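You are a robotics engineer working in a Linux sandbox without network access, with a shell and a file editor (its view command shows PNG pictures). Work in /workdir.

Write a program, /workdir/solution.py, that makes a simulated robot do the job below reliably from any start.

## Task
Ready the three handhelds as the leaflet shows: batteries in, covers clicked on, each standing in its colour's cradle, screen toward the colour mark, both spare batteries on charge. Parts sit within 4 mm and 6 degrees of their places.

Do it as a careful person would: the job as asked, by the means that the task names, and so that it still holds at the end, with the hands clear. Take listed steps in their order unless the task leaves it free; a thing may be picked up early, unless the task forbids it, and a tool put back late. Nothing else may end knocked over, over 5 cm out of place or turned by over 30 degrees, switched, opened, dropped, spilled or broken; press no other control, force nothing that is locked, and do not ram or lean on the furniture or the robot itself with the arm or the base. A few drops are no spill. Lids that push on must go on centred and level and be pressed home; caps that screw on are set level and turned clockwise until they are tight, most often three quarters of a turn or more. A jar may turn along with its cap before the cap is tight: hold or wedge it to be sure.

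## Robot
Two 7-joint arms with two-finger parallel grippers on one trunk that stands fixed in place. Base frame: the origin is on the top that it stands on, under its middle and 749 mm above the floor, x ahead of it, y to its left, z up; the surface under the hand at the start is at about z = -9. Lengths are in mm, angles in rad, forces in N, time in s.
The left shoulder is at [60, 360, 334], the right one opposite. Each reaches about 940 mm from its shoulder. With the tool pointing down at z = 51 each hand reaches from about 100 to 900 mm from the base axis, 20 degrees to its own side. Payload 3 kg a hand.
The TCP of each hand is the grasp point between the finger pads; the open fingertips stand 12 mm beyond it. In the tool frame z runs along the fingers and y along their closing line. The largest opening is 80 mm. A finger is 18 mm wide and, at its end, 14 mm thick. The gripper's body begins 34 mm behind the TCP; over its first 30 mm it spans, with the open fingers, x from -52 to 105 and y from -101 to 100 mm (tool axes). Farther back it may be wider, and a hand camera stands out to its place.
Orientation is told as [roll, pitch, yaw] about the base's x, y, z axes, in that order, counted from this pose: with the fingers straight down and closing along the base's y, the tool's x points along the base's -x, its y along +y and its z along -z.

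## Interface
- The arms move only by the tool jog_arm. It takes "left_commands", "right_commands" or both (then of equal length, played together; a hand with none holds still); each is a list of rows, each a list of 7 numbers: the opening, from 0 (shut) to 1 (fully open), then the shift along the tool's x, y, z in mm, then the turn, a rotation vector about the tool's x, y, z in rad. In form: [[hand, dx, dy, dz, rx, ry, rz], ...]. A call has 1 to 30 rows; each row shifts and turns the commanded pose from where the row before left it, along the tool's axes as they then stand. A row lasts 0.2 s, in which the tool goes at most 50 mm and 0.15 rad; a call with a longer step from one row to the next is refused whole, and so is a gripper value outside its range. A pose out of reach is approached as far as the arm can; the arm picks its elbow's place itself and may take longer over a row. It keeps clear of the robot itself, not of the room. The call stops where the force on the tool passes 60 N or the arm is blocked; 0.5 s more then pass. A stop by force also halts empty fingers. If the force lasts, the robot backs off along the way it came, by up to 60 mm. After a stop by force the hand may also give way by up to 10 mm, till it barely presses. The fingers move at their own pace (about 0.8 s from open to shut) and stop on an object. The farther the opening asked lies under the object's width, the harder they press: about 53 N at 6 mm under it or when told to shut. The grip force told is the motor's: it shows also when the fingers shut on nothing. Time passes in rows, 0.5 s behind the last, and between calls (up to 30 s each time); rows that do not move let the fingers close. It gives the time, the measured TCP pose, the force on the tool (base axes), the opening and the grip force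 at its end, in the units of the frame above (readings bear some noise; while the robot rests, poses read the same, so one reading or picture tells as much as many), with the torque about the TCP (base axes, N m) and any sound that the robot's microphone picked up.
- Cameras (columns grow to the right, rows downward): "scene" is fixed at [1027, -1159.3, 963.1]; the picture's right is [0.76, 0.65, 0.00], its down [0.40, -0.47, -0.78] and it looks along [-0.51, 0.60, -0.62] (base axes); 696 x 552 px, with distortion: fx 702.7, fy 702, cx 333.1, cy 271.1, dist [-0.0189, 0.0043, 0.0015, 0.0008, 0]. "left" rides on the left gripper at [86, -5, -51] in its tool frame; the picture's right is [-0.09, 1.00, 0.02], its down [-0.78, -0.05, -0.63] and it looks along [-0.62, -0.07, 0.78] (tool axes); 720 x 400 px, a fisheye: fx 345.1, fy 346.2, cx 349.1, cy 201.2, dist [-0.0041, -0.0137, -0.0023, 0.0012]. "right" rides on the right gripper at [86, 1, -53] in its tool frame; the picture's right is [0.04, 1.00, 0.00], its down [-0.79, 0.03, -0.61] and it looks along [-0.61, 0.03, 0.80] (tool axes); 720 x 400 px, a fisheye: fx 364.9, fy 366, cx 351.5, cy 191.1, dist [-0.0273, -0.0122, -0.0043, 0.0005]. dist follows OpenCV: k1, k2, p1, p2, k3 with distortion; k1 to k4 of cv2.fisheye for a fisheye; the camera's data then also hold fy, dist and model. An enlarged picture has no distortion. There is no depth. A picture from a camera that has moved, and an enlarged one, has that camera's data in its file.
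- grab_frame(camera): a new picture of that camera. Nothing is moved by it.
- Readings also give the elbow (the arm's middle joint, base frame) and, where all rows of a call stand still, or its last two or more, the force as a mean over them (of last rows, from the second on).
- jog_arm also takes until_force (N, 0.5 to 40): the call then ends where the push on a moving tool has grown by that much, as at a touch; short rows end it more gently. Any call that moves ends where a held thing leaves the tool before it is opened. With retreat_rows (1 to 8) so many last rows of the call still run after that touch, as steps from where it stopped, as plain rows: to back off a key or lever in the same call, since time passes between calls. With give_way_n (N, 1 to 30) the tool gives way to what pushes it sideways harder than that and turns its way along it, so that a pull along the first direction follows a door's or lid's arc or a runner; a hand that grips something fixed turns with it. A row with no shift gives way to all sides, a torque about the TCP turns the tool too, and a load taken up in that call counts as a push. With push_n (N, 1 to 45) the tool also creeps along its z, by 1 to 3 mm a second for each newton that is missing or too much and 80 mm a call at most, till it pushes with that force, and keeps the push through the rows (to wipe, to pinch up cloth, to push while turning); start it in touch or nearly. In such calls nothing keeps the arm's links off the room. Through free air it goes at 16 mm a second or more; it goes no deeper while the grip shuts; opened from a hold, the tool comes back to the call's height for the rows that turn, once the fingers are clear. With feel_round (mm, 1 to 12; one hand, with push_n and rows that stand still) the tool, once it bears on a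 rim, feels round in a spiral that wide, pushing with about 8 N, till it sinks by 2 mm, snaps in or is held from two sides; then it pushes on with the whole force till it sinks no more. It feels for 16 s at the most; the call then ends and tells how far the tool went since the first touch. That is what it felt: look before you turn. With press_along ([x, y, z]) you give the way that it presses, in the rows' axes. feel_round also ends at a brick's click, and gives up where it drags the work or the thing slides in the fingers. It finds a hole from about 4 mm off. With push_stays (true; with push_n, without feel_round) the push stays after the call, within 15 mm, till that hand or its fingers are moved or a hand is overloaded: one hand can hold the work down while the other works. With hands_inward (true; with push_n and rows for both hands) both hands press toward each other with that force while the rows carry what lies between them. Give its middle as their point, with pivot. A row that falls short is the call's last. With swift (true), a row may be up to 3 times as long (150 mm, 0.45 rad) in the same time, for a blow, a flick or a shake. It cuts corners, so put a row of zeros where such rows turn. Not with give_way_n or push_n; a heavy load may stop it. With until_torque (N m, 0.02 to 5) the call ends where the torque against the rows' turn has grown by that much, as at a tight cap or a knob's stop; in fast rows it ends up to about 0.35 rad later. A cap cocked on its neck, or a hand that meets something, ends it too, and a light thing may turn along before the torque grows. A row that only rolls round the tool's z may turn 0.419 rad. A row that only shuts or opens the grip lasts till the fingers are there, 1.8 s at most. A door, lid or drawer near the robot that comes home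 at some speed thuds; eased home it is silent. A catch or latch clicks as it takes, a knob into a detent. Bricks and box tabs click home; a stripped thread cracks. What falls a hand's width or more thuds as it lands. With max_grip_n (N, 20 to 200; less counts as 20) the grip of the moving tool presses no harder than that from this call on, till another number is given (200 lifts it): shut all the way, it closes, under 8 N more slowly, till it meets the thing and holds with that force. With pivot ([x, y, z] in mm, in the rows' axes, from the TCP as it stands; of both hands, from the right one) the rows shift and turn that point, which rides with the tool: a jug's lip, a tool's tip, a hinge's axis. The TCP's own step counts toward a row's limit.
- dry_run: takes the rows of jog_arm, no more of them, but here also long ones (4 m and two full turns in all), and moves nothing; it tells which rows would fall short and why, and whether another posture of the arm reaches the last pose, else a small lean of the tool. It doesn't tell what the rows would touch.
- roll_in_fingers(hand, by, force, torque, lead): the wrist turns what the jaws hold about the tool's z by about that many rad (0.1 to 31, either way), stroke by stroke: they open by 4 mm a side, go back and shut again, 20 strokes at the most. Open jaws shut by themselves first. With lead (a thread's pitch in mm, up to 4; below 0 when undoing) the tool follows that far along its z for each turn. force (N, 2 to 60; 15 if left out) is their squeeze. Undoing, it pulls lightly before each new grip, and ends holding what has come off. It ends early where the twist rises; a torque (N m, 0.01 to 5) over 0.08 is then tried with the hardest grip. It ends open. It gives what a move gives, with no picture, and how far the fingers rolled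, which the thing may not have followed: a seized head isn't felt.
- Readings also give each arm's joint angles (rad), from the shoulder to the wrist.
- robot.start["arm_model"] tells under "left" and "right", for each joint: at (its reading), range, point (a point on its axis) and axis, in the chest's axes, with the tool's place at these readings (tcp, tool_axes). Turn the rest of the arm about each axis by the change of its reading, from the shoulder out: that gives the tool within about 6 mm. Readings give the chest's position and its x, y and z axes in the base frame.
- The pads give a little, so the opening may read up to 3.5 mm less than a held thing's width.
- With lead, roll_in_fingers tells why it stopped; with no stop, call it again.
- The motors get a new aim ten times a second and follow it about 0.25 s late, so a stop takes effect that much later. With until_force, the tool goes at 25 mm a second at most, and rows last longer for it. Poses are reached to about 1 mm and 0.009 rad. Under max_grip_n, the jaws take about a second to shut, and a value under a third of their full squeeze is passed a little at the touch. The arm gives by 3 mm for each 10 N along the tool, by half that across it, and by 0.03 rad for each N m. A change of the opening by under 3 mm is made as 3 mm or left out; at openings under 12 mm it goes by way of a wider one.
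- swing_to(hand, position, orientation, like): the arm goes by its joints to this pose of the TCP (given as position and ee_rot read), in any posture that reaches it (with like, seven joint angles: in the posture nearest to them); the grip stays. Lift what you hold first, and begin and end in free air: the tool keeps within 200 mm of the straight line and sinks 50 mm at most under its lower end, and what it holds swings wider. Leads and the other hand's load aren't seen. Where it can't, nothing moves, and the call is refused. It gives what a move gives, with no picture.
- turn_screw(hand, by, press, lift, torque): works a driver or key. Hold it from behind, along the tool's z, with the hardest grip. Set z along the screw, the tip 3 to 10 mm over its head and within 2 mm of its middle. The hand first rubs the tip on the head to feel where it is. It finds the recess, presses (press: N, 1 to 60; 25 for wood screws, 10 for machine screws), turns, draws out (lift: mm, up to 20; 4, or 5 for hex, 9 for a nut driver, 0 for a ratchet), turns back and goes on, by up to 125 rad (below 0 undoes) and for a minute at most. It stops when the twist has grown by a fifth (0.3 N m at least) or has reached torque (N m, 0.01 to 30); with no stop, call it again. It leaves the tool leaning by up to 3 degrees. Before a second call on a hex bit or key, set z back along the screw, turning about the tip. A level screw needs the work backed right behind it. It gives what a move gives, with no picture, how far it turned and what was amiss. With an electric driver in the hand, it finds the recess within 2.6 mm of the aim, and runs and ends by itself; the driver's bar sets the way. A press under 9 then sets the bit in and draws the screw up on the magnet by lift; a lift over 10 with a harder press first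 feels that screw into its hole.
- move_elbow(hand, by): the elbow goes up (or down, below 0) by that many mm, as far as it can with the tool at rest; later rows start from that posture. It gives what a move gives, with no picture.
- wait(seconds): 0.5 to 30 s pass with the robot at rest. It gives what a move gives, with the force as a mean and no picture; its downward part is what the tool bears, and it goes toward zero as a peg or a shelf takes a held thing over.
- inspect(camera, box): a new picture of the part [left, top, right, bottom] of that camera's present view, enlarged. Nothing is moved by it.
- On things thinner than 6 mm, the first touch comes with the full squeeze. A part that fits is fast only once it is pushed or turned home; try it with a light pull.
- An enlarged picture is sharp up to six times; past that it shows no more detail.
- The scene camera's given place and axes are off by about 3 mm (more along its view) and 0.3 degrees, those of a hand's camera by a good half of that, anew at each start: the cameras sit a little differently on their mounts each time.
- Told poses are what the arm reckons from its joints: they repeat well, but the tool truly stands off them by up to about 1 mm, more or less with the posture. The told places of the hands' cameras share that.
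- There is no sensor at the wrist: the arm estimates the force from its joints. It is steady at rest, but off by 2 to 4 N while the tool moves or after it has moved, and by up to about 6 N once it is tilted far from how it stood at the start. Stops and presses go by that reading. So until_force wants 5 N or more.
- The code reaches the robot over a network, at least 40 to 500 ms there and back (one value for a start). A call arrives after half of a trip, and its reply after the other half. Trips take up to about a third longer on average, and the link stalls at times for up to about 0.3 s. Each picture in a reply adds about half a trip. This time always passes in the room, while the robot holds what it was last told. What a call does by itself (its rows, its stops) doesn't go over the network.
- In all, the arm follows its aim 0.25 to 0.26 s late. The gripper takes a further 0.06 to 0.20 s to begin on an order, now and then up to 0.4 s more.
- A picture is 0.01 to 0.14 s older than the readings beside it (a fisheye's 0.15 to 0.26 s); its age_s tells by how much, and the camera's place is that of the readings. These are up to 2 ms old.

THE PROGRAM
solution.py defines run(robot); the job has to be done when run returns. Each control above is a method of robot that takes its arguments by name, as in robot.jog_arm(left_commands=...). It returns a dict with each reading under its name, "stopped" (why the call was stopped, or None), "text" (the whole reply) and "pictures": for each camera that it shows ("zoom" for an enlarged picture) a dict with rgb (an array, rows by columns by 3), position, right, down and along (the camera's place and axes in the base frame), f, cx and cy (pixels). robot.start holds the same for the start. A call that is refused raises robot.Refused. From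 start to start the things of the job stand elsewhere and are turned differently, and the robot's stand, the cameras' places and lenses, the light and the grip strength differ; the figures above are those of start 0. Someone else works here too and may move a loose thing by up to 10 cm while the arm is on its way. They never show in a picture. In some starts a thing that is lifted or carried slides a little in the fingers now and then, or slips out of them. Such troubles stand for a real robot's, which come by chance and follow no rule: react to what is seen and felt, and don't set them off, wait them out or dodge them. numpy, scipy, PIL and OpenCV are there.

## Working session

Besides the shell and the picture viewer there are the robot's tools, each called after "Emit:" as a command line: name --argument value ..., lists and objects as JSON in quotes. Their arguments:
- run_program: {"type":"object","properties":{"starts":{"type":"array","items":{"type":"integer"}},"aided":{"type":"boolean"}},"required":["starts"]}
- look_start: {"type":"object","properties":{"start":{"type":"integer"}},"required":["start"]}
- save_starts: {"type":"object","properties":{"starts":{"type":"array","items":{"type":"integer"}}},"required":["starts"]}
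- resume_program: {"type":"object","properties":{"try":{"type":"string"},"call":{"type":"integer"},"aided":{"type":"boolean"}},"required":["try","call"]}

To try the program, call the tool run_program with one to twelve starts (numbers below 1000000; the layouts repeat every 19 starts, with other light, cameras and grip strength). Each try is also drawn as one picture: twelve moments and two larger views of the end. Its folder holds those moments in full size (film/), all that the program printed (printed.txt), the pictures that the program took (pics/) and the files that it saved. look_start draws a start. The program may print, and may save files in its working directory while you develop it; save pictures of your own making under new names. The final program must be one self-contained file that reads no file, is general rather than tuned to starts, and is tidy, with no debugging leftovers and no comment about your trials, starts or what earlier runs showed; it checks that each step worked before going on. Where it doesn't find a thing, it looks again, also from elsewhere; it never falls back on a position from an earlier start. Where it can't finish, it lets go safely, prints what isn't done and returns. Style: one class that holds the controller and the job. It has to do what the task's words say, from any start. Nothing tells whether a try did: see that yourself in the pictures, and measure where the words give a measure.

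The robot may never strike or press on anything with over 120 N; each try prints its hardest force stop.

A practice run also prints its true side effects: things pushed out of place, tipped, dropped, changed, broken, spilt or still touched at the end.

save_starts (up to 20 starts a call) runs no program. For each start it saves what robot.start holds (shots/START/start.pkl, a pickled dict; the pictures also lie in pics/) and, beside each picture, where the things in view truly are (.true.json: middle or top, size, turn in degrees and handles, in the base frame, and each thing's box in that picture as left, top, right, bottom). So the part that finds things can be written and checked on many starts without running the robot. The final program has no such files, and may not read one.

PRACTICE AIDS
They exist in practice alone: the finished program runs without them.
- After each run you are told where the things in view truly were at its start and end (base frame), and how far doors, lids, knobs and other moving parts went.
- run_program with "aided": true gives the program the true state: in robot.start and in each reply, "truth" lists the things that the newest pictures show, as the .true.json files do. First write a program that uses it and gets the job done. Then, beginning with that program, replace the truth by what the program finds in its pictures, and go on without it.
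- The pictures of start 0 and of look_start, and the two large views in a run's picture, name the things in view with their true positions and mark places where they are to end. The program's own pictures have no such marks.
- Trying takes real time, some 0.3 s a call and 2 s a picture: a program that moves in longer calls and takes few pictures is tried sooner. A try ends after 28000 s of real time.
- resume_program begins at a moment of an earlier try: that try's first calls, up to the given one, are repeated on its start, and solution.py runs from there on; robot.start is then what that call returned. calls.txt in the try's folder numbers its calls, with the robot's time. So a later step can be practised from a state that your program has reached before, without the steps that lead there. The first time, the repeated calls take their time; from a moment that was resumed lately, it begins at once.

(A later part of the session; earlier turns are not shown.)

```bash
cd /workdir && cat src/b_robot_const.py src/c_shapes.py src/d_geom.py src/e_things.py
```

```text
# ---------------------------------------------------------------- the robot's shape

SIDE = {"left": -1.0, "right": 1.0}  # the left arm is the right one's mirror image
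OTHER = {"left": "right", "right": "left"}
UPPER_ARM = np.array([82.5, 0.0, 316.0])
FOREARM = np.array([-82.5, 0.0, 384.0])
WRIST = np.array([-88.0, 0.0, 207.0])
FULL_OPENING = 80.0
SELF_GAP = 21.0  # about this near to itself the robot stops
LEVERS = np.array([1.0, 1.2, 1.0, 1.0, 0.6, 0.6, 0.3])  # how much each joint's turn moves the hand
FOLDED = np.array([(swivel, -0.9, 0.0, 2.15, 0.0, 1.89, -0.3) for swivel in (-0.5, 0.0, -1.0, 0.5)])  # out of the way

# Balls (x, y, z, radius) that cover the right arm, in the frames after joints 1 to 6.
LINK_BALLS = [
    np.array(balls, float) for balls in (
        [(0, 0, -314, 59), (0, 0, -242, 70), (0, 0, -193, 68), (0, 0, -150, 60), (0, -30, -80, 60), (0, -72, 0, 56),
         (0, 0, 0, 60), (0, 72, 0, 56)],
        [(0, 30, 80, 60), (0, 0, 160, 60), (0, 0, 230, 60)],
        [(-50, 25, -45, 58), (0, 55, 0, 56), (0, -55, 0, 56)],
        [(-50, -25, 45, 58), (-82, 0, 95, 60), (-82, 0, 160, 60)],
        [(0, 45, -175, 48), (0, 80, -120, 36), (0, 90, -65, 38), (0, 72, 0, 58), (0, 0, 0, 54)],
        [(-88, 0, -35, 50), (-88, 0, 15, 50), (-88, 0, 70, 48)])]
COLUMN, UPPER, MOVING, LOWER = slice(0, 8), slice(0, 11), slice(8, None), slice(18, None)  # ranges of these balls
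PALM_BALLS = np.array(
    [(x, y, -42, 8) for x in (-11, 11) for y in np.linspace(-93, 93, 13)]
    + [(0, y, -75, 31) for y in np.linspace(-72, 72, 6)]
    + [(-48, y, z, 4) for y in (-12, 12) for z in (-52, -81)]
    + [(-15, -60, -115, 35), (0, 75, -105, 25), (62, 0, -72, 14)], float)
FINGER_BALLS = np.array(  # y counts from the pad's face
    [(x, y, z, 2) for x in (-7, 0, 7) for y in (2, 12) for z in (10, 2)]
    + [(0, 8, -6, 9), (0, 13, -16, 9), (0, 17, -26, 10)], float)

# ---------------------------------------------------------------- the things' shapes

COLOURS = {
    "table": (128, 128, 128), "grey": (120, 124, 132), "white": (195, 195, 195), "dark": (52, 53, 57),
    "hole": (70, 72, 75), "green": (40, 105, 60), "gold": (185, 140, 35), "any": (np.nan,) * 3,
    "red": (155, 48, 40), "yellow": (185, 150, 30), "blue": (40, 72, 155)}
HUES = {"red": (-40, 26), "yellow": (26, 75), "gold": (20, 75), "green": (95, 180), "blue": (190, 270)}
BODY_COLOURS = ("red", "yellow", "blue")
TONE_AXES = np.array([(0.25, 0.25, 0.25), (0.71, -0.71, 0), (0.41, 0.41, -0.82)], np.float32).T

# A shape is a list of boxes: colour, x from and to, y from and to, z from and to, edge rounding.
# All things share one scale, which is measured. A part's x runs from its gold end or its foot,
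# and its z points up as it lies. A handheld's origin is under the middle of its bay.
# The dock's x runs from the colour marks to the back, and its origin is under the middle cradle.
BATTERY_SEAT, COVER_SEAT, DOCK_SEAT, DOCK_TOP = 12.0, 13.9, 12.5, 39.5
CRADLES, SLOTS = (90.4, 0.0, -90.4), (-165.8, -226.2)
SHAPES = {
    "handheld": [
        ("body", -66.1, -29.2, -28, 28, 0.1, 22, 1.6), ("body", 29.2, 89.2, -28, 28, 0.1, 22, 1.6),
        ("dark", -29.2, 29.2, -28, 28, 0.1, 12, 0.6), ("dark", 48, 88.2, -22, 22, 22, 27.5, 1.4),
        *(("dark", *x, *y, 12, 22, 0.6) for x in ((-29.2, -12.2), (12.2, 29.2)) for y in ((-28, -18.9), (18.9, 28))),
        ("gold", -27.9, -19, -17.2, 17.2, 12, 12.1, 0), ("dark", -36, 80, -23, 23, 0, 0.1, 0)],
    "battery": [
        ("green", -18.4, 28, -18, 18, 0, 12, 1.3), ("gold", -28, -18.4, -18, 18, 0, 12, 1.3),
        ("white", -13.1, 23.1, -15.1, 15.1, 12, 12.05, 0), ("white", -13.1, 23.1, -15.1, 15.1, -0.05, 0, 0)],
    "cover": [
        ("dark", -36, 36, -25, 25, 7.7, 13.7, 0.85),
        *(("dark", -11, 11, *y, 0, 7.7, 0.85) for y in ((-24.8, -19.5), (19.5, 24.8)))],
    "dock": [
        ("grey", -35.2, 35.2, -263, 136, 0, DOCK_TOP, 0),
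        *(("hole", -12, 12, y - 29, y + 29, DOCK_TOP, DOCK_TOP + 0.05, 0) for y in CRADLES),
        *(("hole", -6.8, 6.8, y - 18.9, y + 18.9, DOCK_TOP, DOCK_TOP + 0.05, 0) for y in SLOTS)],
    "marks": [("body", -32.15, -17.2, -28, 28, DOCK_TOP, DOCK_TOP + 0.05, 0), ("body", -35.25, -35.2, -28, 28, 12, 33.7, 0)],
    "fingertips": [  # wide open, in the tool's frame; no edges are looked for around the colour "any"
        ("any", -8.8, 8.8, -40, 40, -5.5, 9.4, 0),
        *(("dark", -8.8, 8.8, *y, -5.5, 9.4, 0) for y in ((-49, -40), (40, 49))),
        *(("any", -8.8, 8.8, *y, -20, -5.5, 0) for y in ((-54, -46), (46, 54)))],
}

# How far a thing may be from where it is expected: along its axes, about them, and in size.
ON_TABLE = (8, 8, 0, 0, 0, 0.15, 0)
SEEN_CLOSELY = (6, 6, 1.5, 0, 0, 0.1, 0)
FIXED = (3, 3, 1.5, 0, 0, 0.001, 0)
LEANING = (2, 2, 3, 0.02, 0.08, 0.03, 0)
IN_SEAT = (2, 1.5, 2, 0.02, 0.05, 0.03, 0)
IN_FINGERS = (6, 2, 6, 0.03, 0.15, 0.03, 0)

HOVER = 70.0  # the hand looks from this height before it takes or places a part


# ---------------------------------------------------------------- geometry

def turn(axis, angle):
    """Rotation matrices about axis 0, 1 or 2 for an angle or an array of angles."""
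    angle = np.asarray(angle, float)
    i, j = (axis + 1) % 3, (axis + 2) % 3
    matrix = np.zeros(angle.shape + (3, 3))
    matrix[..., axis, axis] = 1.0
    matrix[..., i, i] = matrix[..., j, j] = np.cos(angle)
    matrix[..., j, i] = np.sin(angle)
    matrix[..., i, j] = -matrix[..., j, i]
    return matrix


def frame(position=(0.0, 0.0, 0.0), rotation=None):
    pose = np.eye(4)
    pose[:3, 3] = position
    if rotation is not None:
        pose[:3, :3] = rotation
    return pose


def inverse(pose):
    return frame(-pose[:3, :3].T @ pose[:3, 3], pose[:3, :3].T)


def carry(pose, points):
    return np.asarray(points, float) @ pose[:3, :3].T + pose[:3, 3]


def raised(pose, height):
    return frame((0.0, 0.0, height)) @ pose


def rotvec(matrix):
    return Rotation.from_matrix(matrix).as_rotvec()


def spin(vector):
    return Rotation.from_rotvec(vector).as_matrix()


def unit(vectors):
    return vectors / (np.linalg.norm(vectors, axis=-1, keepdims=True) + 1e-12)


def gap(first, second):
    """Distance and angle between two poses."""
    return (np.linalg.norm(first[:3, 3] - second[:3, 3]),
            np.linalg.norm(rotvec(first[:3, :3].T @ second[:3, :3])))


def circle(middle, radius, count=8):
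    return middle + turn(2, np.arange(count) * 2 * np.pi / count) @ (radius, 0, 0)


def block(pose, low, high):
    """An obstacle: the pose of a box's middle and its half sizes."""
    low, high = np.array(low, float), np.array(high, float)
    return pose @ frame((low + high) / 2), (high - low) / 2


def clearance(centres, radii, blocks):
    """The least distance from each set of balls (..., n, 3) to any of the blocks."""
    least = np.full(centres.shape[:-2], 1e3)
    for pose, half in blocks:
        outside = np.abs((centres - pose[:3, 3]) @ pose[:3, :3]) - half
        distance = np.linalg.norm(np.maximum(outside, 0), axis=-1) + np.minimum(outside.max(-1), 0)
        least = np.minimum(least, (distance - radii).min(-1))
    return least


def ball_gap(first, first_radii, second, second_radii):
    """The least distance between two sets of balls."""
    square = ((first ** 2).sum(-1)[..., :, None] + (second ** 2).sum(-1)[..., None, :]
              - 2 * first @ np.swapaxes(second, -1, -2))
    return (np.sqrt(np.maximum(square, 0)) - first_radii[:, None] - second_radii).min((-1, -2))


DOWN = np.diag([-1.0, 1.0, -1.0])  # the tool's axes at zero roll, pitch and yaw
PLATES = [block(frame((60, y, 0)), (-168, -100, -20), (97, 100, 0)) for y in (-360, 360)]
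STAND = [  # the robot's feet, their plates and the mast between them
    *PLATES,
    *(block(frame((60, y, 0)), (-150, -88, -40), (-30, 88, 105)) for y in (-360, 360)),
    *(block(frame((60, y, 0), turn(2, a)), (-78, -32, -40), (78, 32, 70))
      for y in (-360, 360) for a in np.arange(4) * np.pi / 4),
    *(block(frame(rotation=turn(2, a)), (-56, -24, -20), (56, 24, 75)) for a in np.arange(4) * np.pi / 4),
    block(frame(), (-105, -25, 70), (60, 25, 128)),
    block(frame((0, 0, 120), turn(1, -0.2)), (-20, -20, 0), (20, 20, 900))]


# ---------------------------------------------------------------- arm kinematics

def link_frames(hand, joints):
    """Rotation and origin of the frame after each joint; the last one is the tool's."""
    side, joints = SIDE[hand], np.asarray(joints, float)
    rotation = np.eye(3)
    origin = np.broadcast_to(np.array([60.0, -360.0 * side, 334.0]), joints.shape[:-1] + (3,))
    frames = []
    for index, reach in enumerate((None, None, UPPER_ARM, None, FOREARM, None, WRIST)):
        angle = joints[..., index]
        turned = rotation @ (turn(1, angle) if index % 2 else turn(2, side * angle))
        if reach is not None:
            origin = origin + (turned if index == 2 else rotation) @ reach
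        rotation = turned
        frames.append((rotation, origin))
    return frames


def tool_pose(hand, joints):
    rotation, place = link_frames(hand, joints)[-1]
    return frame(place, rotation)


def solve_arm(hand, pose, limits):
    """All postures within the limits that reach a tool pose, sampled along the last joint."""
    side = SIDE[hand]
    q7 = np.tile(np.linspace(*limits[6], 144), 4)
    bend, flip = np.repeat([1, 1, -1, -1], 144), np.repeat([1, -1, 1, -1], 144)
    sixth = pose[:3, :3] @ turn(2, -side * q7)
    span = pose[:3, 3] - sixth @ WRIST - (60.0, -360.0 * side, 334.0)
    upper, fore = np.linalg.norm(UPPER_ARM), np.linalg.norm(FOREARM)
    crook = np.arctan2(UPPER_ARM[0], UPPER_ARM[2]) - np.arctan2(FOREARM[0], FOREARM[2])
    with np.errstate(invalid="ignore"):
        q4 = crook + np.arccos(((span ** 2).sum(1) - upper ** 2 - fore ** 2) / (2 * upper * fore))
        in_fourth = turn(1, -q4) @ UPPER_ARM + FOREARM
        in_sixth = np.einsum("nij,ni->nj", sixth, span)
        q6 = (bend * np.arccos(in_fourth[:, 2] / np.hypot(in_sixth[:, 0], in_sixth[:, 2]))
              - np.arctan2(in_sixth[:, 0], in_sixth[:, 2]))
    q6 = (q6 + np.pi) % (2 * np.pi) - np.pi
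    in_fifth = np.einsum("nij,nj->ni", turn(1, q6), in_sixth)
    q5 = -np.arctan2(-in_fifth[:, 1], -in_fifth[:, 0])
    third = sixth @ turn(1, -q6) @ turn(2, -q5) @ turn(1, -q4)
    q1 = np.arctan2(flip * third[:, 1, 2], flip * third[:, 0, 2])
    q2 = flip * np.arccos(np.clip(third[:, 2, 2], -1, 1))
    q3 = np.arctan2(flip * third[:, 2, 1], -flip * third[:, 2, 0])
    joints = np.stack([side * q1, q2, side * q3, q4, side * q5, q6, q7], 1)
    return joints[((joints >= limits[:, 0]) & (joints <= limits[:, 1])).all(1)]


# ---------------------------------------------------------------- things

def shape_of(kind, colour=None, y=0.0, z=0.0):
    return [(colour if name == "body" else name, *(np.array(sizes) + (0, 0, y, y, z, z, 0)))
            for name, *sizes in SHAPES[kind]]


def new_thing(kind, colour=None, scale=1.0, pose=None):
    """A thing of the job.

    attached holds the boxes of the things that it is put together with, and host the thing that it
    was put into. While a hand holds it, in_hand is its pose in that tool's frame.
    """
    return SimpleNamespace(kind=kind, colour=colour, name=f"{colour} {kind}" if colour else kind, scale=scale,
                           shape=shape_of(kind, colour), attached=[], host=None, pose=pose,
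                           found=False, done=False, hand=None, in_hand=None)


def altered(thing, **changes):
    return SimpleNamespace(**{**vars(thing), **changes})


def among(thing, others):
    return any(thing is other for other in others)


def bounds(thing):
    boxes = np.array([box[1:7] for box in thing.shape + thing.attached]) * thing.scale
    return boxes[:, 0::2].min(0), boxes[:, 1::2].max(0)


def middle_of(thing):
    return carry(thing.pose, np.mean(bounds(thing), 0))


def points_of(thing, pose, spacing=30):
    """A grid of points that fills the box around a thing at a pose."""
    lines = (np.linspace(low, high, 2 + int((high - low) / spacing)) for low, high in zip(*bounds(thing)))
    return carry(pose, list(itertools.product(*lines)))


def hull_of(thing, margin=0.0):
    low, high = bounds(thing)
    return block(thing.pose, low - margin, high + margin)


def blocks_of(thing):
    return [block(thing.pose, *np.reshape(box[1:7], (3, 2)).T * thing.scale) for box in thing.shape if box[6] - box[5] > 1]


def width_of(part, grasp):
    return np.ptp(points_of(part, inverse(grasp))[:, 1])


def grasp_at(x, pitch=0.0, yaw=0.0, floor=2.0):
    """A tool pose across a flat part, in the part's frame, with the fingers' lowest corner at the floor's height."""
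    height = floor + 12 * np.cos(pitch) + 9 * abs(np.sin(pitch))
    return frame((x, 0, height), turn(2, yaw) @ turn(1, pitch) @ DOWN)


def touch_on(part, rotation):
    """The tool pose with this rotation at which the shut fingers just touch the top of a part."""
    poses, halves = map(np.array, zip(*blocks_of(part)))
    heights = poses[:, 2, 3] + (np.abs(poses[:, 2, :3]) * halves).sum(1)
    highest = heights > heights.max() - 2
    middle = np.average(poses[highest, :2, 3], 0, halves[highest].prod(1))
    tips = np.array([(-9, 0, 12), (9, 0, 12)]) @ rotation.T
    return frame((*middle, heights.max()) - tips[tips[:, 2] < tips[:, 2].min() + 3].mean(0), rotation)


def level_grasps(part):
    """Grasps from straight above, at the middle, where a handheld's bay has gaps for the fingers."""
    return [grasp_at(0, 0, yaw) for yaw in (0, np.pi)]


def upright_grasps(part):
    """Slanted grasps at the top end; they leave the hand above the dock when the part stands in it."""
    end = bounds(part)[1][0]
    if part.kind == "battery":
        return [grasp_at(end - 6, pitch, floor=1.5) for pitch in (0.87, 0.7)]
    return [grasp_at(end - inset, pitch, floor=floor) for inset, pitch, floor in ((21, 0.87, 3), (21, 0.7, 4), (11, 0.91, 3))]


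def carrying_grasps(part):
    """Grasps to move a part from one place on the table to another, the surest first."""
    end = bounds(part)[1][0]
    if part.kind == "handheld":
        spots = [(x * part.scale, 6 if x else 2) for x in (48, 0, 72, -48, -58, 81)]
    else:
        spots = [(x, 2) for x in (0, end - 14, 14 - end, end - 6, 6 - end)]
    places = [(x, yaw, floor) for x, floor in spots for yaw in (0, np.pi)]
    if 2 * end < FULL_OPENING - 4:
        places += [(0, np.pi / 2, 2), (0, -np.pi / 2, 2)]
    return [grasp_at(x, pitch, yaw, floor) for pitch in (0, 0.22, 0.45, -0.22, -0.42, 0.85) for x, yaw, floor in places]


def pushes_along(part, way):
    """Tool poses, in a flat part's frame, with the shut fingers just behind it."""
    fingers = np.vstack([FINGER_BALLS, FINGER_BALLS * (1, -1, 1, 1)])
    for yaw, pitch in itertools.product(np.arange(4) * np.pi / 2, (0, 0.3, -0.3, 0.7)):
        tool = grasp_at(0, pitch, yaw, 3)
        centres = carry(tool, fingers[:, :3])
        front = (centres @ way + fingers[:, 3])[centres[:, 2] - fingers[:, 3] < bounds(part)[1][2]].max()
        yield frame(way * ((points_of(part, frame()) @ way).min() - front - 4)) @ tool
```

```bash
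cd /workdir && cat src/e_vision.py
```

```text
# ---------------------------------------------------------------- pictures

def camera_pose(lens):
    return frame(lens["position"], Rotation.from_matrix(np.c_[lens["right"], lens["down"], lens["along"]]).as_matrix())


def project(lens, camera, points):
    """The pixels of points for a lens at a pose. Points outside its field go far off the picture."""
    x, y, z = np.moveaxis(carry(inverse(camera), points), -1, 0)
    radius = np.hypot(x, y) + 1e-9
    angle = np.arctan2(radius, z)
    k = lens.get("dist", np.zeros(5))
    if lens.get("model") == "fisheye":
        stretch = angle * (1 + sum(k[i] * angle ** (2 * i + 2) for i in range(4))) / radius
        a, b = x * stretch, y * stretch
    else:
        x, y = x / np.maximum(z, 1e-3), y / np.maximum(z, 1e-3)
        square = x * x + y * y
        stretch = 1 + k[0] * square + k[1] * square ** 2 + k[4] * square ** 3
        a = x * stretch + 2 * k[2] * x * y + k[3] * (square + 2 * x * x)
        b = y * stretch + 2 * k[3] * x * y + k[2] * (square + 2 * y * y)
    pixels = np.stack([lens["f"] * a + lens["cx"], lens.get("fy", lens["f"]) * b + lens["cy"]], -1)
    return np.where((angle < 1.05)[..., None], pixels, -1e4)


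def sample(image, pixels):
    """An image's values at pixels of shape (rows, columns, 2); NaN outside it."""
    pixels = pixels.astype(np.float32)
    return cv2.remap(image, pixels[..., 0], pixels[..., 1], cv2.INTER_LINEAR, borderValue=(np.nan,) * 4)


def tone(rgb):
    """Brightness and two colour components on a log scale, where a change of light is a mere shift."""
    return np.log(np.asarray(rgb, np.float32) + 8) @ TONE_AXES


def entry(low, high, eye, ways):
    """Where rays from an eye enter boxes, as multiples of the rays' vectors; infinity for a miss."""
    ways = np.where(np.abs(ways) < 1e-9, 1e-9, ways)[:, None]
    near, far = (low - eye) / ways, (high - eye) / ways
    enter, leave = np.minimum(near, far).max(2), np.maximum(near, far).min(2)
    return np.where((enter <= leave) & (enter > 0), enter, np.inf)


def hidden(eye, points, blocks):
    """Which points lie behind one of the blocks."""
    behind = np.zeros(len(points), bool)
    for pose, half in blocks:
        local = inverse(pose)
        behind |= entry(-half, half, carry(local, eye), (points - eye) @ pose[:3, :3])[:, 0] < 1
    return behind


def outline(shape, own, eye, spacing):
    """Points where an eye sees the colour change along the edges of a shape's first own boxes, in the shape's frame.

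    Gives the points, their edges' directions, the way outward, and the boxes seen inside and
    outside of them (-1 for the background).
    """
    sizes = np.array([box[1:] for box in shape])
    low, high, rounding = sizes[:, 0:6:2], sizes[:, 1:6:2], sizes[:, 6]
    points, alongs, corners, owners = [], [], [], []
    for owner, axis, first, second in itertools.product(range(own), range(3), (-1, 1), (-1, 1)):
        corner = np.roll((0, first, second), axis)
        anchor = np.where(corner > 0, high[owner], low[owner])
        length = high[owner, axis] - low[owner, axis] - 2 * rounding[owner] - 2
        if ((eye - anchor) * corner > 0).sum() == 1 and length > 1:
            count = int(np.ceil(length / spacing))
            along = np.eye(3)[axis]
            points.append(anchor + np.outer(rounding[owner] + 1 + (np.arange(count) + 0.5) * length / count, along))
            alongs, corners, owners = alongs + [along] * count, corners + [corner] * count, owners + [owner] * count
    points, alongs, corners, owners = np.vstack(points), np.array(alongs), np.array(corners), np.array(owners)
    outward = unit(np.cross(alongs, points - eye))
    outward *= np.sign((outward * corners).sum(1))[:, None]
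    seen = []
    for offset in (-0.8, 0.5, 1.6):
        depths = entry(low, high, eye, points + offset * outward - eye)
        seen.append(np.where(np.isfinite(depths.min(1)), depths.argmin(1), -1))
    colours = np.array([box[0] for box in shape] + ["table"])
    keep = (seen[0] == owners) & (colours[seen[1]] != colours[owners]) & (colours[seen[1]] == colours[seen[2]])
    points = points + rounding[owners, None] * (outward - corners)
    return points[keep], alongs[keep], outward[keep], owners[keep], seen[1][keep]


def find_edges(view, thing, reach, blocks=()):
    """Looks, within reach mm of a thing's expected edges, for the colour steps that belong there."""
    eye, shape = view.camera[:3, 3], thing.shape + thing.attached
    local, along, outward, inner, outer = outline(shape, len(thing.shape), carry(inverse(thing.pose), eye) / thing.scale, 1.5)
    tones = tone([COLOURS[box[0]] for box in shape] + [COLOURS["table"]])
    expected = tones[inner] - tones[outer]
    points = carry(thing.pose, local * thing.scale)
    pixels, ahead, beside = (project(view.lens, view.camera, points + way @ thing.pose[:3, :3].T)
                             for way in (0 * along, along, outward))
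    normals = unit(ahead - pixels) @ ((0, 1), (-1, 0))
    density = ((beside - pixels) * normals).sum(1)  # pixels for a mm
    normals, density = normals * np.sign(density)[:, None], np.abs(density)
    keep = (density > 0.05) & ((pixels > 6) & (pixels < np.array(view.rgb.shape[1::-1]) - 7)).all(1)
    distinct = np.linalg.norm(expected, axis=1) > 0.2
    keep &= distinct & ~hidden(eye, points, blocks)
    edges = SimpleNamespace(view=view, local=local[keep], normals=normals[keep], density=density[keep],
                            pixels=pixels[keep], found=np.zeros(keep.sum(), bool), count=distinct.sum())
    if not keep.any():
        return edges
    span = int(np.clip(reach * np.median(edges.density), 2, 90))
    offsets = np.arange(-span - 5, span + 6)
    profiles = sample(view.rgb, edges.pixels[:, None] + offsets[:, None] * edges.normals[:, None])
    levels, way = tone(profiles), unit(expected[keep])[:, None]
    steps = (levels[:, 2:-8] + levels[:, 3:-7] - levels[:, 7:-3] - levels[:, 8:-2]) / 2
    match = (steps * way).sum(2)
    match = np.nan_to_num(match - 0.4 * np.linalg.norm(steps - match[..., None] * way, axis=2))
    match /= np.linalg.norm(expected[keep], axis=1)[:, None]
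    best = (np.tanh(1.5 * match) * (1 - 0.3 * np.abs(offsets[5:-5]) / span)).argmax(1)
    rows = np.arange(len(best))
    window = np.nan_to_num(profiles[rows[:, None], best[:, None] + np.arange(1, 10)])
    slopes = (np.diff(window, axis=1) * unit(window[:, -2] - window[:, 1])[:, None]).sum(2)
    slopes = np.maximum(slopes - 0.4 * slopes.max(1, keepdims=True), 0) + 1e-6
    shift = offsets[best + 5] + slopes @ (np.arange(8) - 3.5) / slopes.sum(1)
    edges.pixels = edges.pixels + shift[:, None] * edges.normals
    edges.found = match[rows, best] > 0.22
    return edges


def edge_errors(edges, pose, scale):
    """How far, in mm, the edges found lie from those of a thing at this pose and of this size."""
    pixels = project(edges.view.lens, edges.view.camera, carry(pose, edges.local * scale))
    return ((pixels - edges.pixels) * edges.normals).sum(1) / edges.density


def settle(errors, start, spreads, tolerance, rounds=4):
    """Robust least squares by Gauss-Newton steps. Each unknown is held to zero by its spread; 0 fixes it."""
    values, spreads = np.array(start, float), np.array(spreads, float)
    free = np.flatnonzero(spreads)
    for _ in range(rounds):
        now = errors(values)
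        slopes = np.array([(errors(values + 1e-3 * spreads * (np.arange(len(values)) == i)) - now) * 1e3 for i in free])
        weights = 1 / (1 + (now / tolerance) ** 2) ** 2 / (4 * tolerance ** 2)
        step = np.linalg.solve(slopes * weights @ slopes.T + np.eye(len(free)),
                               slopes @ (weights * now) + values[free] / spreads[free])
        values[free] -= step * spreads[free]
    return values


def fit(thing, views, spreads, reaches, blocks=()):
    """A copy of a thing, moved so that its edges lie on those in the views.

    spreads tells how far it may be off: along and about its own axes, and in size. The copy's
    coverage is the share of its edges that should be in sight, and support the share of those that are there.
    """
    fitted, values = altered(thing), np.zeros(7)

    def placed(values):
        return thing.pose @ frame(values[:3], spin(values[3:6])), thing.scale * (1 + values[6])

    def errors(values):
        return np.concatenate([edge_errors(edges, *placed(values))[edges.found] for edges in fitted.edges])

    for reach in reaches:
        fitted.edges = [find_edges(view, fitted, reach, [*blocks, *view.blocks]) for view in views]
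        pixel = 1 / np.median(np.concatenate([edges.density for edges in fitted.edges] + [[1.0]]))
        values = settle(errors, values, spreads, max(0.4 * reach, 0.6 * pixel))
        fitted.pose, fitted.scale = placed(values)
    expected = sum(len(edges.found) for edges in fitted.edges)
    close = (np.abs(errors(values)) < max(0.7, 1.2 * pixel)).sum()
    fitted.support, fitted.coverage = close / max(expected, 1), expected / max(sum(edges.count for edges in fitted.edges), 1)
    return fitted


def colour_maps(view, corner, counts, height, cell):
    """A view laid on a level grid: for each colour, how much each cell looks like it."""
    cells = np.moveaxis(np.indices(counts), 0, -1) * cell + corner
    points = np.dstack([cells, np.full(counts, height)])
    rgb = sample(view.rgb, project(view.lens, view.camera, points))
    unseen = np.isnan(rgb[..., 0])
    hue, saturation, value = cv2.split(cv2.cvtColor(np.nan_to_num(rgb) / view.grey, cv2.COLOR_RGB2HSV))
    vivid = np.clip((saturation * value / (value + 0.1) - 0.2) / 0.12, 0, 1)
    maps = {name: vivid * ((hue - low) % 360 < high - low) for name, (low, high) in HUES.items()}
    maps["dark"] = (1 - vivid) * np.clip((0.74 - value) / 0.24, 0, 1)
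    maps["hole"] = (1 - vivid) * np.clip((0.9 - value) / 0.3, 0, 1)
    maps["table"] = maps["grey"] = maps["white"] = 1 - vivid - maps["dark"]
    return {name: np.where(unseen, np.float32(0.3), likeness) for name, likeness in maps.items()}


def top_points(thing, rest):
    """Points on and closely around a thing that rests at a pose, grouped by the colour seen from above."""
    shape = thing.shape + thing.attached
    sizes = np.array([box[1:7] for box in shape]) * thing.scale
    corners = points_of(thing, rest)
    grid = np.array(list(itertools.product(*(np.arange(corners[:, i].min() - 13, corners[:, i].max() + 14, 2.0)
                                             for i in (0, 1)), [0.0])))
    eye = carry(inverse(rest), (0, 0, 1e5))
    depths = entry(sizes[:, 0::2], sizes[:, 1::2], eye, carry(inverse(rest), grid) - eye)
    hit = np.isfinite(depths.min(1))
    grid[:, 2] = np.where(hit, 1e5 * (1 - depths.min(1)), corners[:, 2].mean())
    colours = np.where(hit, np.array([box[0] for box in shape])[depths.argmin(1)], "table")
    beside = np.maximum(corners.min(0) - grid, grid - corners.max(0))[:, :2].max(1)
    groups = {name: grid[(colours == name) & (hit | (beside > 4))] for name in sorted(set(colours))}
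    return {name: np.random.default_rng(0).permutation(points)[:36] for name, points in groups.items()}


def spot(thing, view, rest, middle, radius, most):
    """Likely poses of a thing within a square of the table, best first, judged by colours alone."""
    cell, eye, groups = 2.0, view.camera[:3, 3], top_points(thing, rest)
    if thing.kind == "handheld":
        groups.pop("gold", None)  # the bay's wall may hide it
    key = next(name for name in (thing.colour, "green", "yellow", "dark") if name in groups)
    centre = groups[key].mean(0)
    border = radius + max(np.abs(points[:, :2] - centre[:2]).max() for points in groups.values()) + 40
    corner, count = np.array(middle[:2]) - border, int(2 * border / cell)
    maps = colour_maps(view, corner, (count, count), centre[2], cell)
    spread = int(np.linalg.norm(groups[key][:, :2] - centre[:2], axis=1).mean() * 2.5 / cell) | 1
    nearby = cv2.blur((maps[key] > 0.5).astype(np.float32), (spread, spread))[::2, ::2]
    seeds = np.argwhere(nearby > (0.6 if key == "dark" else 0.06)) * 2 * cell + corner
    seeds = seeds[(np.abs(seeds - middle[:2]) < radius).all(1)].astype(np.float32)
    yaws = np.linspace(0, 2 * np.pi, 120 if thing.kind == "dock" else 36, endpoint=False)
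    scores = np.ones((len(yaws), len(seeds)))
    for row, yaw in enumerate(yaws):
        alive = np.arange(len(seeds))
        for name, points in reversed(groups.items()):
            offsets = ((points - centre) @ turn(2, yaw).T)[:, :2]
            stretch = ((centre[2] - eye[2]) / (points[:, 2] - eye[2]))[:, None]
            index = (((seeds[alive, None] + offsets - eye[:2]) * stretch + eye[:2] - corner) / cell + 0.5).astype(int)
            scores[row, alive] *= maps[name].take(index[..., 0] * count + index[..., 1], mode="clip").mean(1)
            alive = alive[scores[row, alive] > 0.5 ** len(groups)]
    best, poses = scores.max(0, initial=0) ** (1 / len(groups)), []
    while len(poses) < most and best.max(initial=0) > (0.75 if key == "dark" else 0.5):
        seed = best.argmax()
        poses.append(frame((*seeds[seed], 0), turn(2, yaws[scores[:, seed].argmax()])) @ frame((*-centre[:2], 0)) @ rest)
        best[np.linalg.norm(seeds - seeds[seed], axis=1) < 25] = 0
    return poses


def new_view(picture, camera, blocks=()):
    """A picture with its camera's pose, the blocks that hide parts of it, and the colour of its grey."""
    rgb = cv2.GaussianBlur(picture["rgb"].astype(np.float32), (0, 0), 0.7)
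    pixels = rgb[::4, ::4].reshape(-1, 3)
    pixels = pixels[(pixels.min(1) > 0.65 * pixels.max(1)) & (pixels.sum(1) > 0.6 * np.median(pixels.sum(1)))]
    return SimpleNamespace(lens=picture, camera=camera, rgb=rgb, blocks=list(blocks), grey=np.median(pixels, axis=0))


def stereo_points(views, plane, size):
    """Points of a pattern that two views show near a plane, which spans size along its x and y."""
    grid = carry(plane, np.dstack([*np.meshgrid(*map(np.arange, size)), np.zeros(size[::-1])]))
    flat = [np.nan_to_num(sample(view.rgb, project(view.lens, view.camera, grid)).mean(2)) for view in views]
    flat = [np.clip(128 * image / (cv2.GaussianBlur(image, (0, 0), 8) + 1), 0, 255).astype(np.uint8) for image in flat]
    first = cv2.goodFeaturesToTrack(flat[0], 1500, 0.01, 5)
    second, followed, _ = cv2.calcOpticalFlowPyrLK(*flat, first, None, winSize=(15, 15))
    back = cv2.calcOpticalFlowPyrLK(*flat[::-1], second, None, winSize=(15, 15))[0]
    sure = (followed[:, 0] > 0) & (np.linalg.norm(back - first, axis=2)[:, 0] < 0.5)
    eyes = [view.camera[:3, 3] for view in views]
    rays = [unit(carry(plane, np.pad(spots[sure, 0], ((0, 0), (0, 1)))) - eye) for spots, eye in zip((first, second), eyes)]
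    across = np.cross(*rays)
    depths = (np.cross(eyes[1] - eyes[0], rays[1]) * across).sum(1) / (across ** 2).sum(1)
    return (eyes[0] + depths[:, None] * rays[0])[np.abs(unit(across) @ (eyes[1] - eyes[0])) < 1]
```

```bash
cd /workdir && cat src/f_arm.py
```

```text
class Setback(Exception):
    """A step didn't work; it may be tried again after a fresh look."""


class HandheldJob:
    """The controller of both arms, and the job that they do."""

    def __init__(self, robot):
        self.robot = robot
        self.reading = dict(robot.start)
        self.lenses = robot.start["pictures"]
        self.limits = {hand: np.add(robot.start["arm_model"][hand]["range"], (0.07, -0.07)) for hand in SIDE}
        self.aim = {hand: self.tool(hand) for hand in SIDE}
        self.opening = {hand: FULL_OPENING for hand in SIDE}
        self.mount = {hand: inverse(self.tool(hand)) @ camera_pose(self.lenses[hand]) for hand in SIDE}
        self.mount_error = {camera: np.eye(4) for camera in self.lenses}
        self.table = -5.0  # its height, until the dock has been measured
        self.dock = new_thing("dock")
        for colour, y in zip(BODY_COLOURS, CRADLES):
            self.dock.shape += shape_of("marks", colour, y)
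        self.parts, self.steps, self.docked = [], [], []
        self.walls, self.leaflet = [], []
        self.parking = {hand: FOLDED[1] for hand in SIDE}
        self.shunned = {hand: [] for hand in SIDE}  # tool poses that an arm has failed to reach
        self.self_gap = SELF_GAP
        self.snapped = False
        self.random = np.random.default_rng(0)

    # ------------------------------------------------------------ moving the arms

    def call(self, control, **arguments):
        reply = getattr(self.robot, control)(**arguments)
        self.reading.update(reply)
        self.snapped |= any(sound in str(reply.get("heard")) for sound in ("snap", "click"))
        extra = [l for l in reply["text"].splitlines() if l.split(":")[0] not in self.robot.start and "joints allow" not in l and "mean force" not in l and "stops so far" not in l and "as much as was asked" not in l]; extra and log(f"    t={reply['clock']}", control, extra)  # DEV
        return reply

    def tool(self, hand):
        rotation = Rotation.from_euler("xyz", self.reading[hand + "_ee_rot"]).as_matrix() @ DOWN
        return frame(self.reading[hand + "_position"], rotation)

    def joints(self, hand):
        return np.array(self.reading[hand + "_joint angles"])

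    def force(self, hand):
        return np.array(self.reading[hand + "_force"])

    def held(self, *hands):
        return next((part for part in self.parts if part.hand in hands), None)

    def loose_parts(self):
        return [part for part in self.parts if part.found and not part.done and not part.hand]

    def glide(self, hand, *targets, step=25.0, rest=0, **options):
        """Moves the commanded pose along straight lines. Returns why it was stopped, or None."""
        rows, poses = [], [self.aim[hand]]
        for target in targets:
            begin = poses[-1]
            distance, angle = gap(begin, target)
            count = int(max(1, np.ceil(distance / step), np.ceil(angle / 0.12)))
            twist = rotvec(begin[:3, :3].T @ target[:3, :3])
            for share in np.arange(1, count + 1) / count:
                poses.append(frame(begin[:3, 3] + share * (target[:3, 3] - begin[:3, 3]),
                                   begin[:3, :3] @ spin(share * twist)))
        poses += [poses[-1]] * rest
        for before, after in zip(poses, poses[1:]):
            change = inverse(before) @ after
            rows.append([self.opening[hand] / FULL_OPENING, *change[:3, 3].tolist(), *rotvec(change[:3, :3]).tolist()])
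        for first in range(0, len(rows), 30):
            reply = self.call("jog_arm", **{hand + "_commands": rows[first:first + 30]}, **options)
            path = poses[first:first + 31]
            self.aim[hand] = path[-1]
            if reply["stopped"]:
                reset = "now the measured one" in reply["text"]
                self.aim[hand] = self.tool(hand) if reset else self.point_reached(hand, path)
                return reply["stopped"]
            if "out of reach" in reply["text"] and np.dot(gap(path[-1], self.tool(hand)), (1, 100)) > 4:
                self.aim[hand] = self.tool(hand)
                self.shunned[hand].append(poses[-1])
                raise Setback(f"the {hand} arm falls short")
        return None

    def point_reached(self, hand, poses):
        """The commanded pose after a stop: the point of the path that is nearest to the tool."""
        here, nearest = self.tool(hand)[:3, 3], []
        for before, after in zip(poses, poses[1:]):
            way = after[:3, 3] - before[:3, 3]
            share = np.clip((here - before[:3, 3]) @ way / (way @ way + 1e-9), 0, 1)
            nearest.append(frame(before[:3, 3] + share * way, (after if share > 0.5 else before)[:3, :3]))
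        return min(nearest, key=lambda pose: np.linalg.norm(pose[:3, 3] - here))

    def grip(self, hand, opening, **options):
        self.opening[hand] = float(np.clip(opening, 0, FULL_OPENING))
        self.glide(hand, self.aim[hand], **options)
        return self.reading[hand + "_opening"]

    def swing(self, hand, goal):
        """Takes the arm to a posture on a way that is clear of the room and of the robot."""
        way = self.find_way(hand, goal)
        try:
            if not way:
                raise Setback(f"the {hand} arm finds no clear way")
            for leg in zip(way, way[1:]):
                self.swing_leg(hand, *leg)
        except Setback:
            if not way or not self.reading["stopped"]:
                self.shunned[hand].append(tool_pose(hand, goal))
            raise

    def swing_leg(self, hand, begin, end):
        """Goes straight in the joints, in halves if the tool would stray or the robot refuses, and by jogging at last."""
        rotations, places = link_frames(hand, np.linspace(begin, end, 13))[-1]
        straying = np.linalg.norm(places - np.linspace(places[0], places[-1], 13), axis=1).max()
        reply = None
        if straying < 150 and places[:, 2].min() > min(places[0, 2], places[-1, 2]) - 35:
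            orientation = Rotation.from_matrix(rotations[-1] @ DOWN).as_euler("xyz")
            with suppress(self.robot.Refused):
                reply = self.call("swing_to", hand=hand, position=places[-1].tolist(), orientation=orientation.tolist(),
                                  like=end.tolist())
            reply or log("   refused", hand, np.round([begin, end], 2).tolist())  # DEV
        if reply:
            stopped = reply["stopped"] or gap(tool_pose(hand, end), self.tool(hand))[0] > 8
            self.aim[hand] = self.tool(hand) if stopped else tool_pose(hand, end)
        elif np.abs(end - begin).max() > 0.4:
            self.swing_leg(hand, begin, (begin + end) / 2)
            self.swing_leg(hand, (begin + end) / 2, end)
            return
        else:
            stopped = self.glide(hand, *map(frame, places[4::4], rotations[4::4]))
        if np.abs(self.joints(hand) - end).max() > 0.3: log("   posture off", np.round(end, 2), np.round(self.joints(hand), 2))  # DEV
        if stopped:
            raise Setback(f"the {hand} arm was stopped on its way")

    def park(self, hand):
        """Folds the arm up high over its own foot."""
        if np.abs(self.joints(hand) - self.parking[hand]).max() > 0.25:
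            self.swing(hand, self.parking[hand])

    # ------------------------------------------------------------ keeping clear

    def obstacles(self, *ignored):
        """The room as blocks, with the parts that lie or stand in it."""
        blocks = [block(frame(), (-2e3, -2e3, -500), (2e3, 2e3, self.table)), *STAND, *self.walls, *self.leaflet]
        return blocks + self.hulls(*ignored)

    def obstacles_at(self, part, host):
        """The room for a hand that works on a part, with the part's host, if any, in full detail."""
        return self.obstacles(part, host) + (blocks_of(host) if host else [])

    def hulls(self, *ignored):
        return [hull_of(thing) for thing in [self.dock, *self.parts]
                if thing.found and thing.hand is None and not among(thing, ignored)]

    def tool_balls(self, hand, opening, load=None):
        """Balls that cover the hand, in the tool's frame, with the part that it holds."""
        fingers = FINGER_BALLS + (0, opening / 2, 0, 0)
        balls = [fingers, fingers * (1, -1, 1, 1), PALM_BALLS * (1, SIDE[hand], 1, 1),
                 [(*carry(self.mount[hand], (0, 0, -12)), 21)]]
        if load is not None:
            balls.append(np.pad(points_of(load, load.in_hand), ((0, 0), (0, 1))))
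        return np.vstack(balls)

    def body_balls(self, hand, joints, tool_balls):
        """Centres and radii of the balls of the arm and of the hand, for any number of postures."""
        sets = [balls * (1, SIDE[hand], 1, 1) for balls in LINK_BALLS] + [tool_balls]
        centres = [balls[:, :3] @ np.swapaxes(rotation, -1, -2) + origin[..., None, :]
                   for balls, (rotation, origin) in zip(sets, link_frames(hand, joints))]
        return np.concatenate(centres[:-1], -2), np.vstack(sets[:-1])[:, 3], centres[-1], tool_balls[:, 3]

    def arm_gap(self, hand, joints, tool_balls, blocks, other_joints):
        """How far the links stay from the room, and the arm from where the robot would meet itself."""
        arm, radii, tool, tool_radii = self.body_balls(hand, joints, tool_balls)
        column, upper, moving, lower = ((arm[..., links, :], radii[links]) for links in (COLUMN, UPPER, MOVING, LOWER))
        tool = tool, np.minimum(tool_radii + 12, np.maximum(tool_radii, 28))  # as bulky as the robot takes it to be
        other = self.body_balls(OTHER[hand], other_joints, np.array([(0, 0, -50, 115.0)]))
        other = np.vstack(other[::2]), np.concatenate(other[1::2])
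        tall = self.leaflet + [hull_of(part) for part in self.parts if part.host is self.dock and part.done]
        pairs = (moving, other), (tool, other), (upper, tool), (column, lower)
        return np.minimum.reduce([clearance(*moving, blocks), clearance(*moving, tall) - 20,
                                  *(ball_gap(*first, *second) - self.self_gap for first, second in pairs)])

    def travel_gap(self, hand, joints):
        """How far the whole arm with its load stays from everything, as the other arm now stands."""
        blocks = self.obstacles()
        tool_balls = self.tool_balls(hand, self.reading[hand + "_opening"], self.held(hand))
        return np.minimum(self.arm_gap(hand, joints, tool_balls, blocks, self.joints(OTHER[hand])),
                          clearance(*self.body_balls(hand, joints, tool_balls)[2:], blocks))

    def find_way(self, hand, goal):
        """A chain of postures to the goal whose legs, straight in the joints, are clear; empty if none is found.

        Chains grow from both ends, at first upward and then at random, until two of them can be joined.
        """
        ends, limits = np.array([self.joints(hand), goal]), self.limits[hand]
        places, rooms = link_frames(hand, ends)[-1][1], self.travel_gap(hand, ends)

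        def farthest(begin, end):
            path = np.linspace(begin, end, 3 + int(30 * np.linalg.norm((end - begin) * LEVERS)))
            away = np.linalg.norm(link_frames(hand, path)[-1][1][:, None] - places, axis=2)
            blocked = self.travel_gap(hand, path) < np.minimum((rooms - 3 + 0.1 * away).min(1), 25)
            return path[max(blocked.argmax() - 3, 0)] if blocked.any() else end

        def detour(posture, upward):
            above = solve_arm(hand, raised(tool_pose(hand, posture), 70), limits) if upward else []
            if len(above):
                return above[np.linalg.norm(above - posture, axis=1).argmin()]
            relaxed = np.r_[posture[0], -0.3, 0, 2.2, 0, 1.24, posture[6]]
            target = posture + self.random.random() * (relaxed - posture) + self.random.normal(0, 0.35, 7)
            return np.clip(target, *limits.T)

        trees = [[[end]] for end in ends]
        for attempt in range(1200):
            own, others = trees[::1 - 2 * (attempt % 2)]
            chain = own[-1 if attempt < 7 else self.random.integers(len(own))]
            tip = farthest(chain[-1], detour(chain[-1], attempt < 7)) if attempt else chain[-1]
            if np.abs(tip - chain[-1]).max() > 0.05:
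                chain = chain + [tip]
                own.append(chain)
            other = min(others, key=lambda other: np.linalg.norm((other[-1] - chain[-1]) * LEVERS))
            tip = farthest(other[-1], chain[-1])
            if tip is chain[-1]:
                way, *rest = (chain + other[::-1])[::1 - 2 * (attempt % 2)]
                way = [way]
                while rest:
                    skip = next((i for i in range(len(rest) - 1, 0, -1) if farthest(way[-1], rest[i]) is rest[i]), 0)
                    way, rest = way + [rest[skip]], rest[skip + 1:]
                return way
            if attempt >= 7 and np.abs(tip - other[-1]).max() > 0.15:
                others.append(other + [tip])
        return []

    def postures(self, hand, poses, tool_balls, blocks, least_room):
        """Postures at the first of a chain of tool poses from which the arm can follow it, and their costs."""
        limits, onward = self.limits[hand], None
        for pose in reversed(poses):
            joints = solve_arm(hand, pose, limits)
            margin = np.minimum(joints - limits[:, 0], limits[:, 1] - joints)
            room = self.arm_gap(hand, joints, tool_balls, blocks, self.parking[OTHER[hand]])
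            elbow = link_frames(hand, joints)[2][1][:, 2]
            costs = (1.5 * np.exp(-0.5 - margin / 0.12).sum(1) + 2.5 * np.exp(-room / 25) + np.clip(450 - elbow, 0, None) / 200
                     + 0.2 * np.abs(joints[:, [2, 4]]).sum(1) + 3 * np.clip((1.0, 0.3) - joints[:, [3, 5]], 0, 0.5).sum(1))
            costs[(room < least_room) | (joints[:, 3] < 0.65)] = np.inf
            if onward is not None:
                jump = np.abs(joints[:, None] - onward[0]).max(2)
                costs += np.where(jump < 0.7, onward[1] + jump, np.inf).min(1)
            onward = joints[np.isfinite(costs)], costs[np.isfinite(costs)]
            if not len(onward[0]):
                break
        return onward[0], onward[1] / len(poses)

    def go(self, hand, poses, blocks):
        """Parks the other arm and swings to the first of the poses, in a posture that reaches the others too."""
        self.park(OTHER[hand])
        joints, costs = self.postures(hand, poses, self.tool_balls(hand, 0), blocks, 2)
        if not len(joints):
            self.shunned[hand].append(poses[-1])
            raise Setback(f"the {hand} arm can't reach")
        costs = costs + 0.5 * np.linalg.norm(joints - self.joints(hand), axis=1)
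        self.swing(hand, joints[(costs + 0.1 * np.clip(20 - self.travel_gap(hand, joints), 0, None)).argmin()])
```

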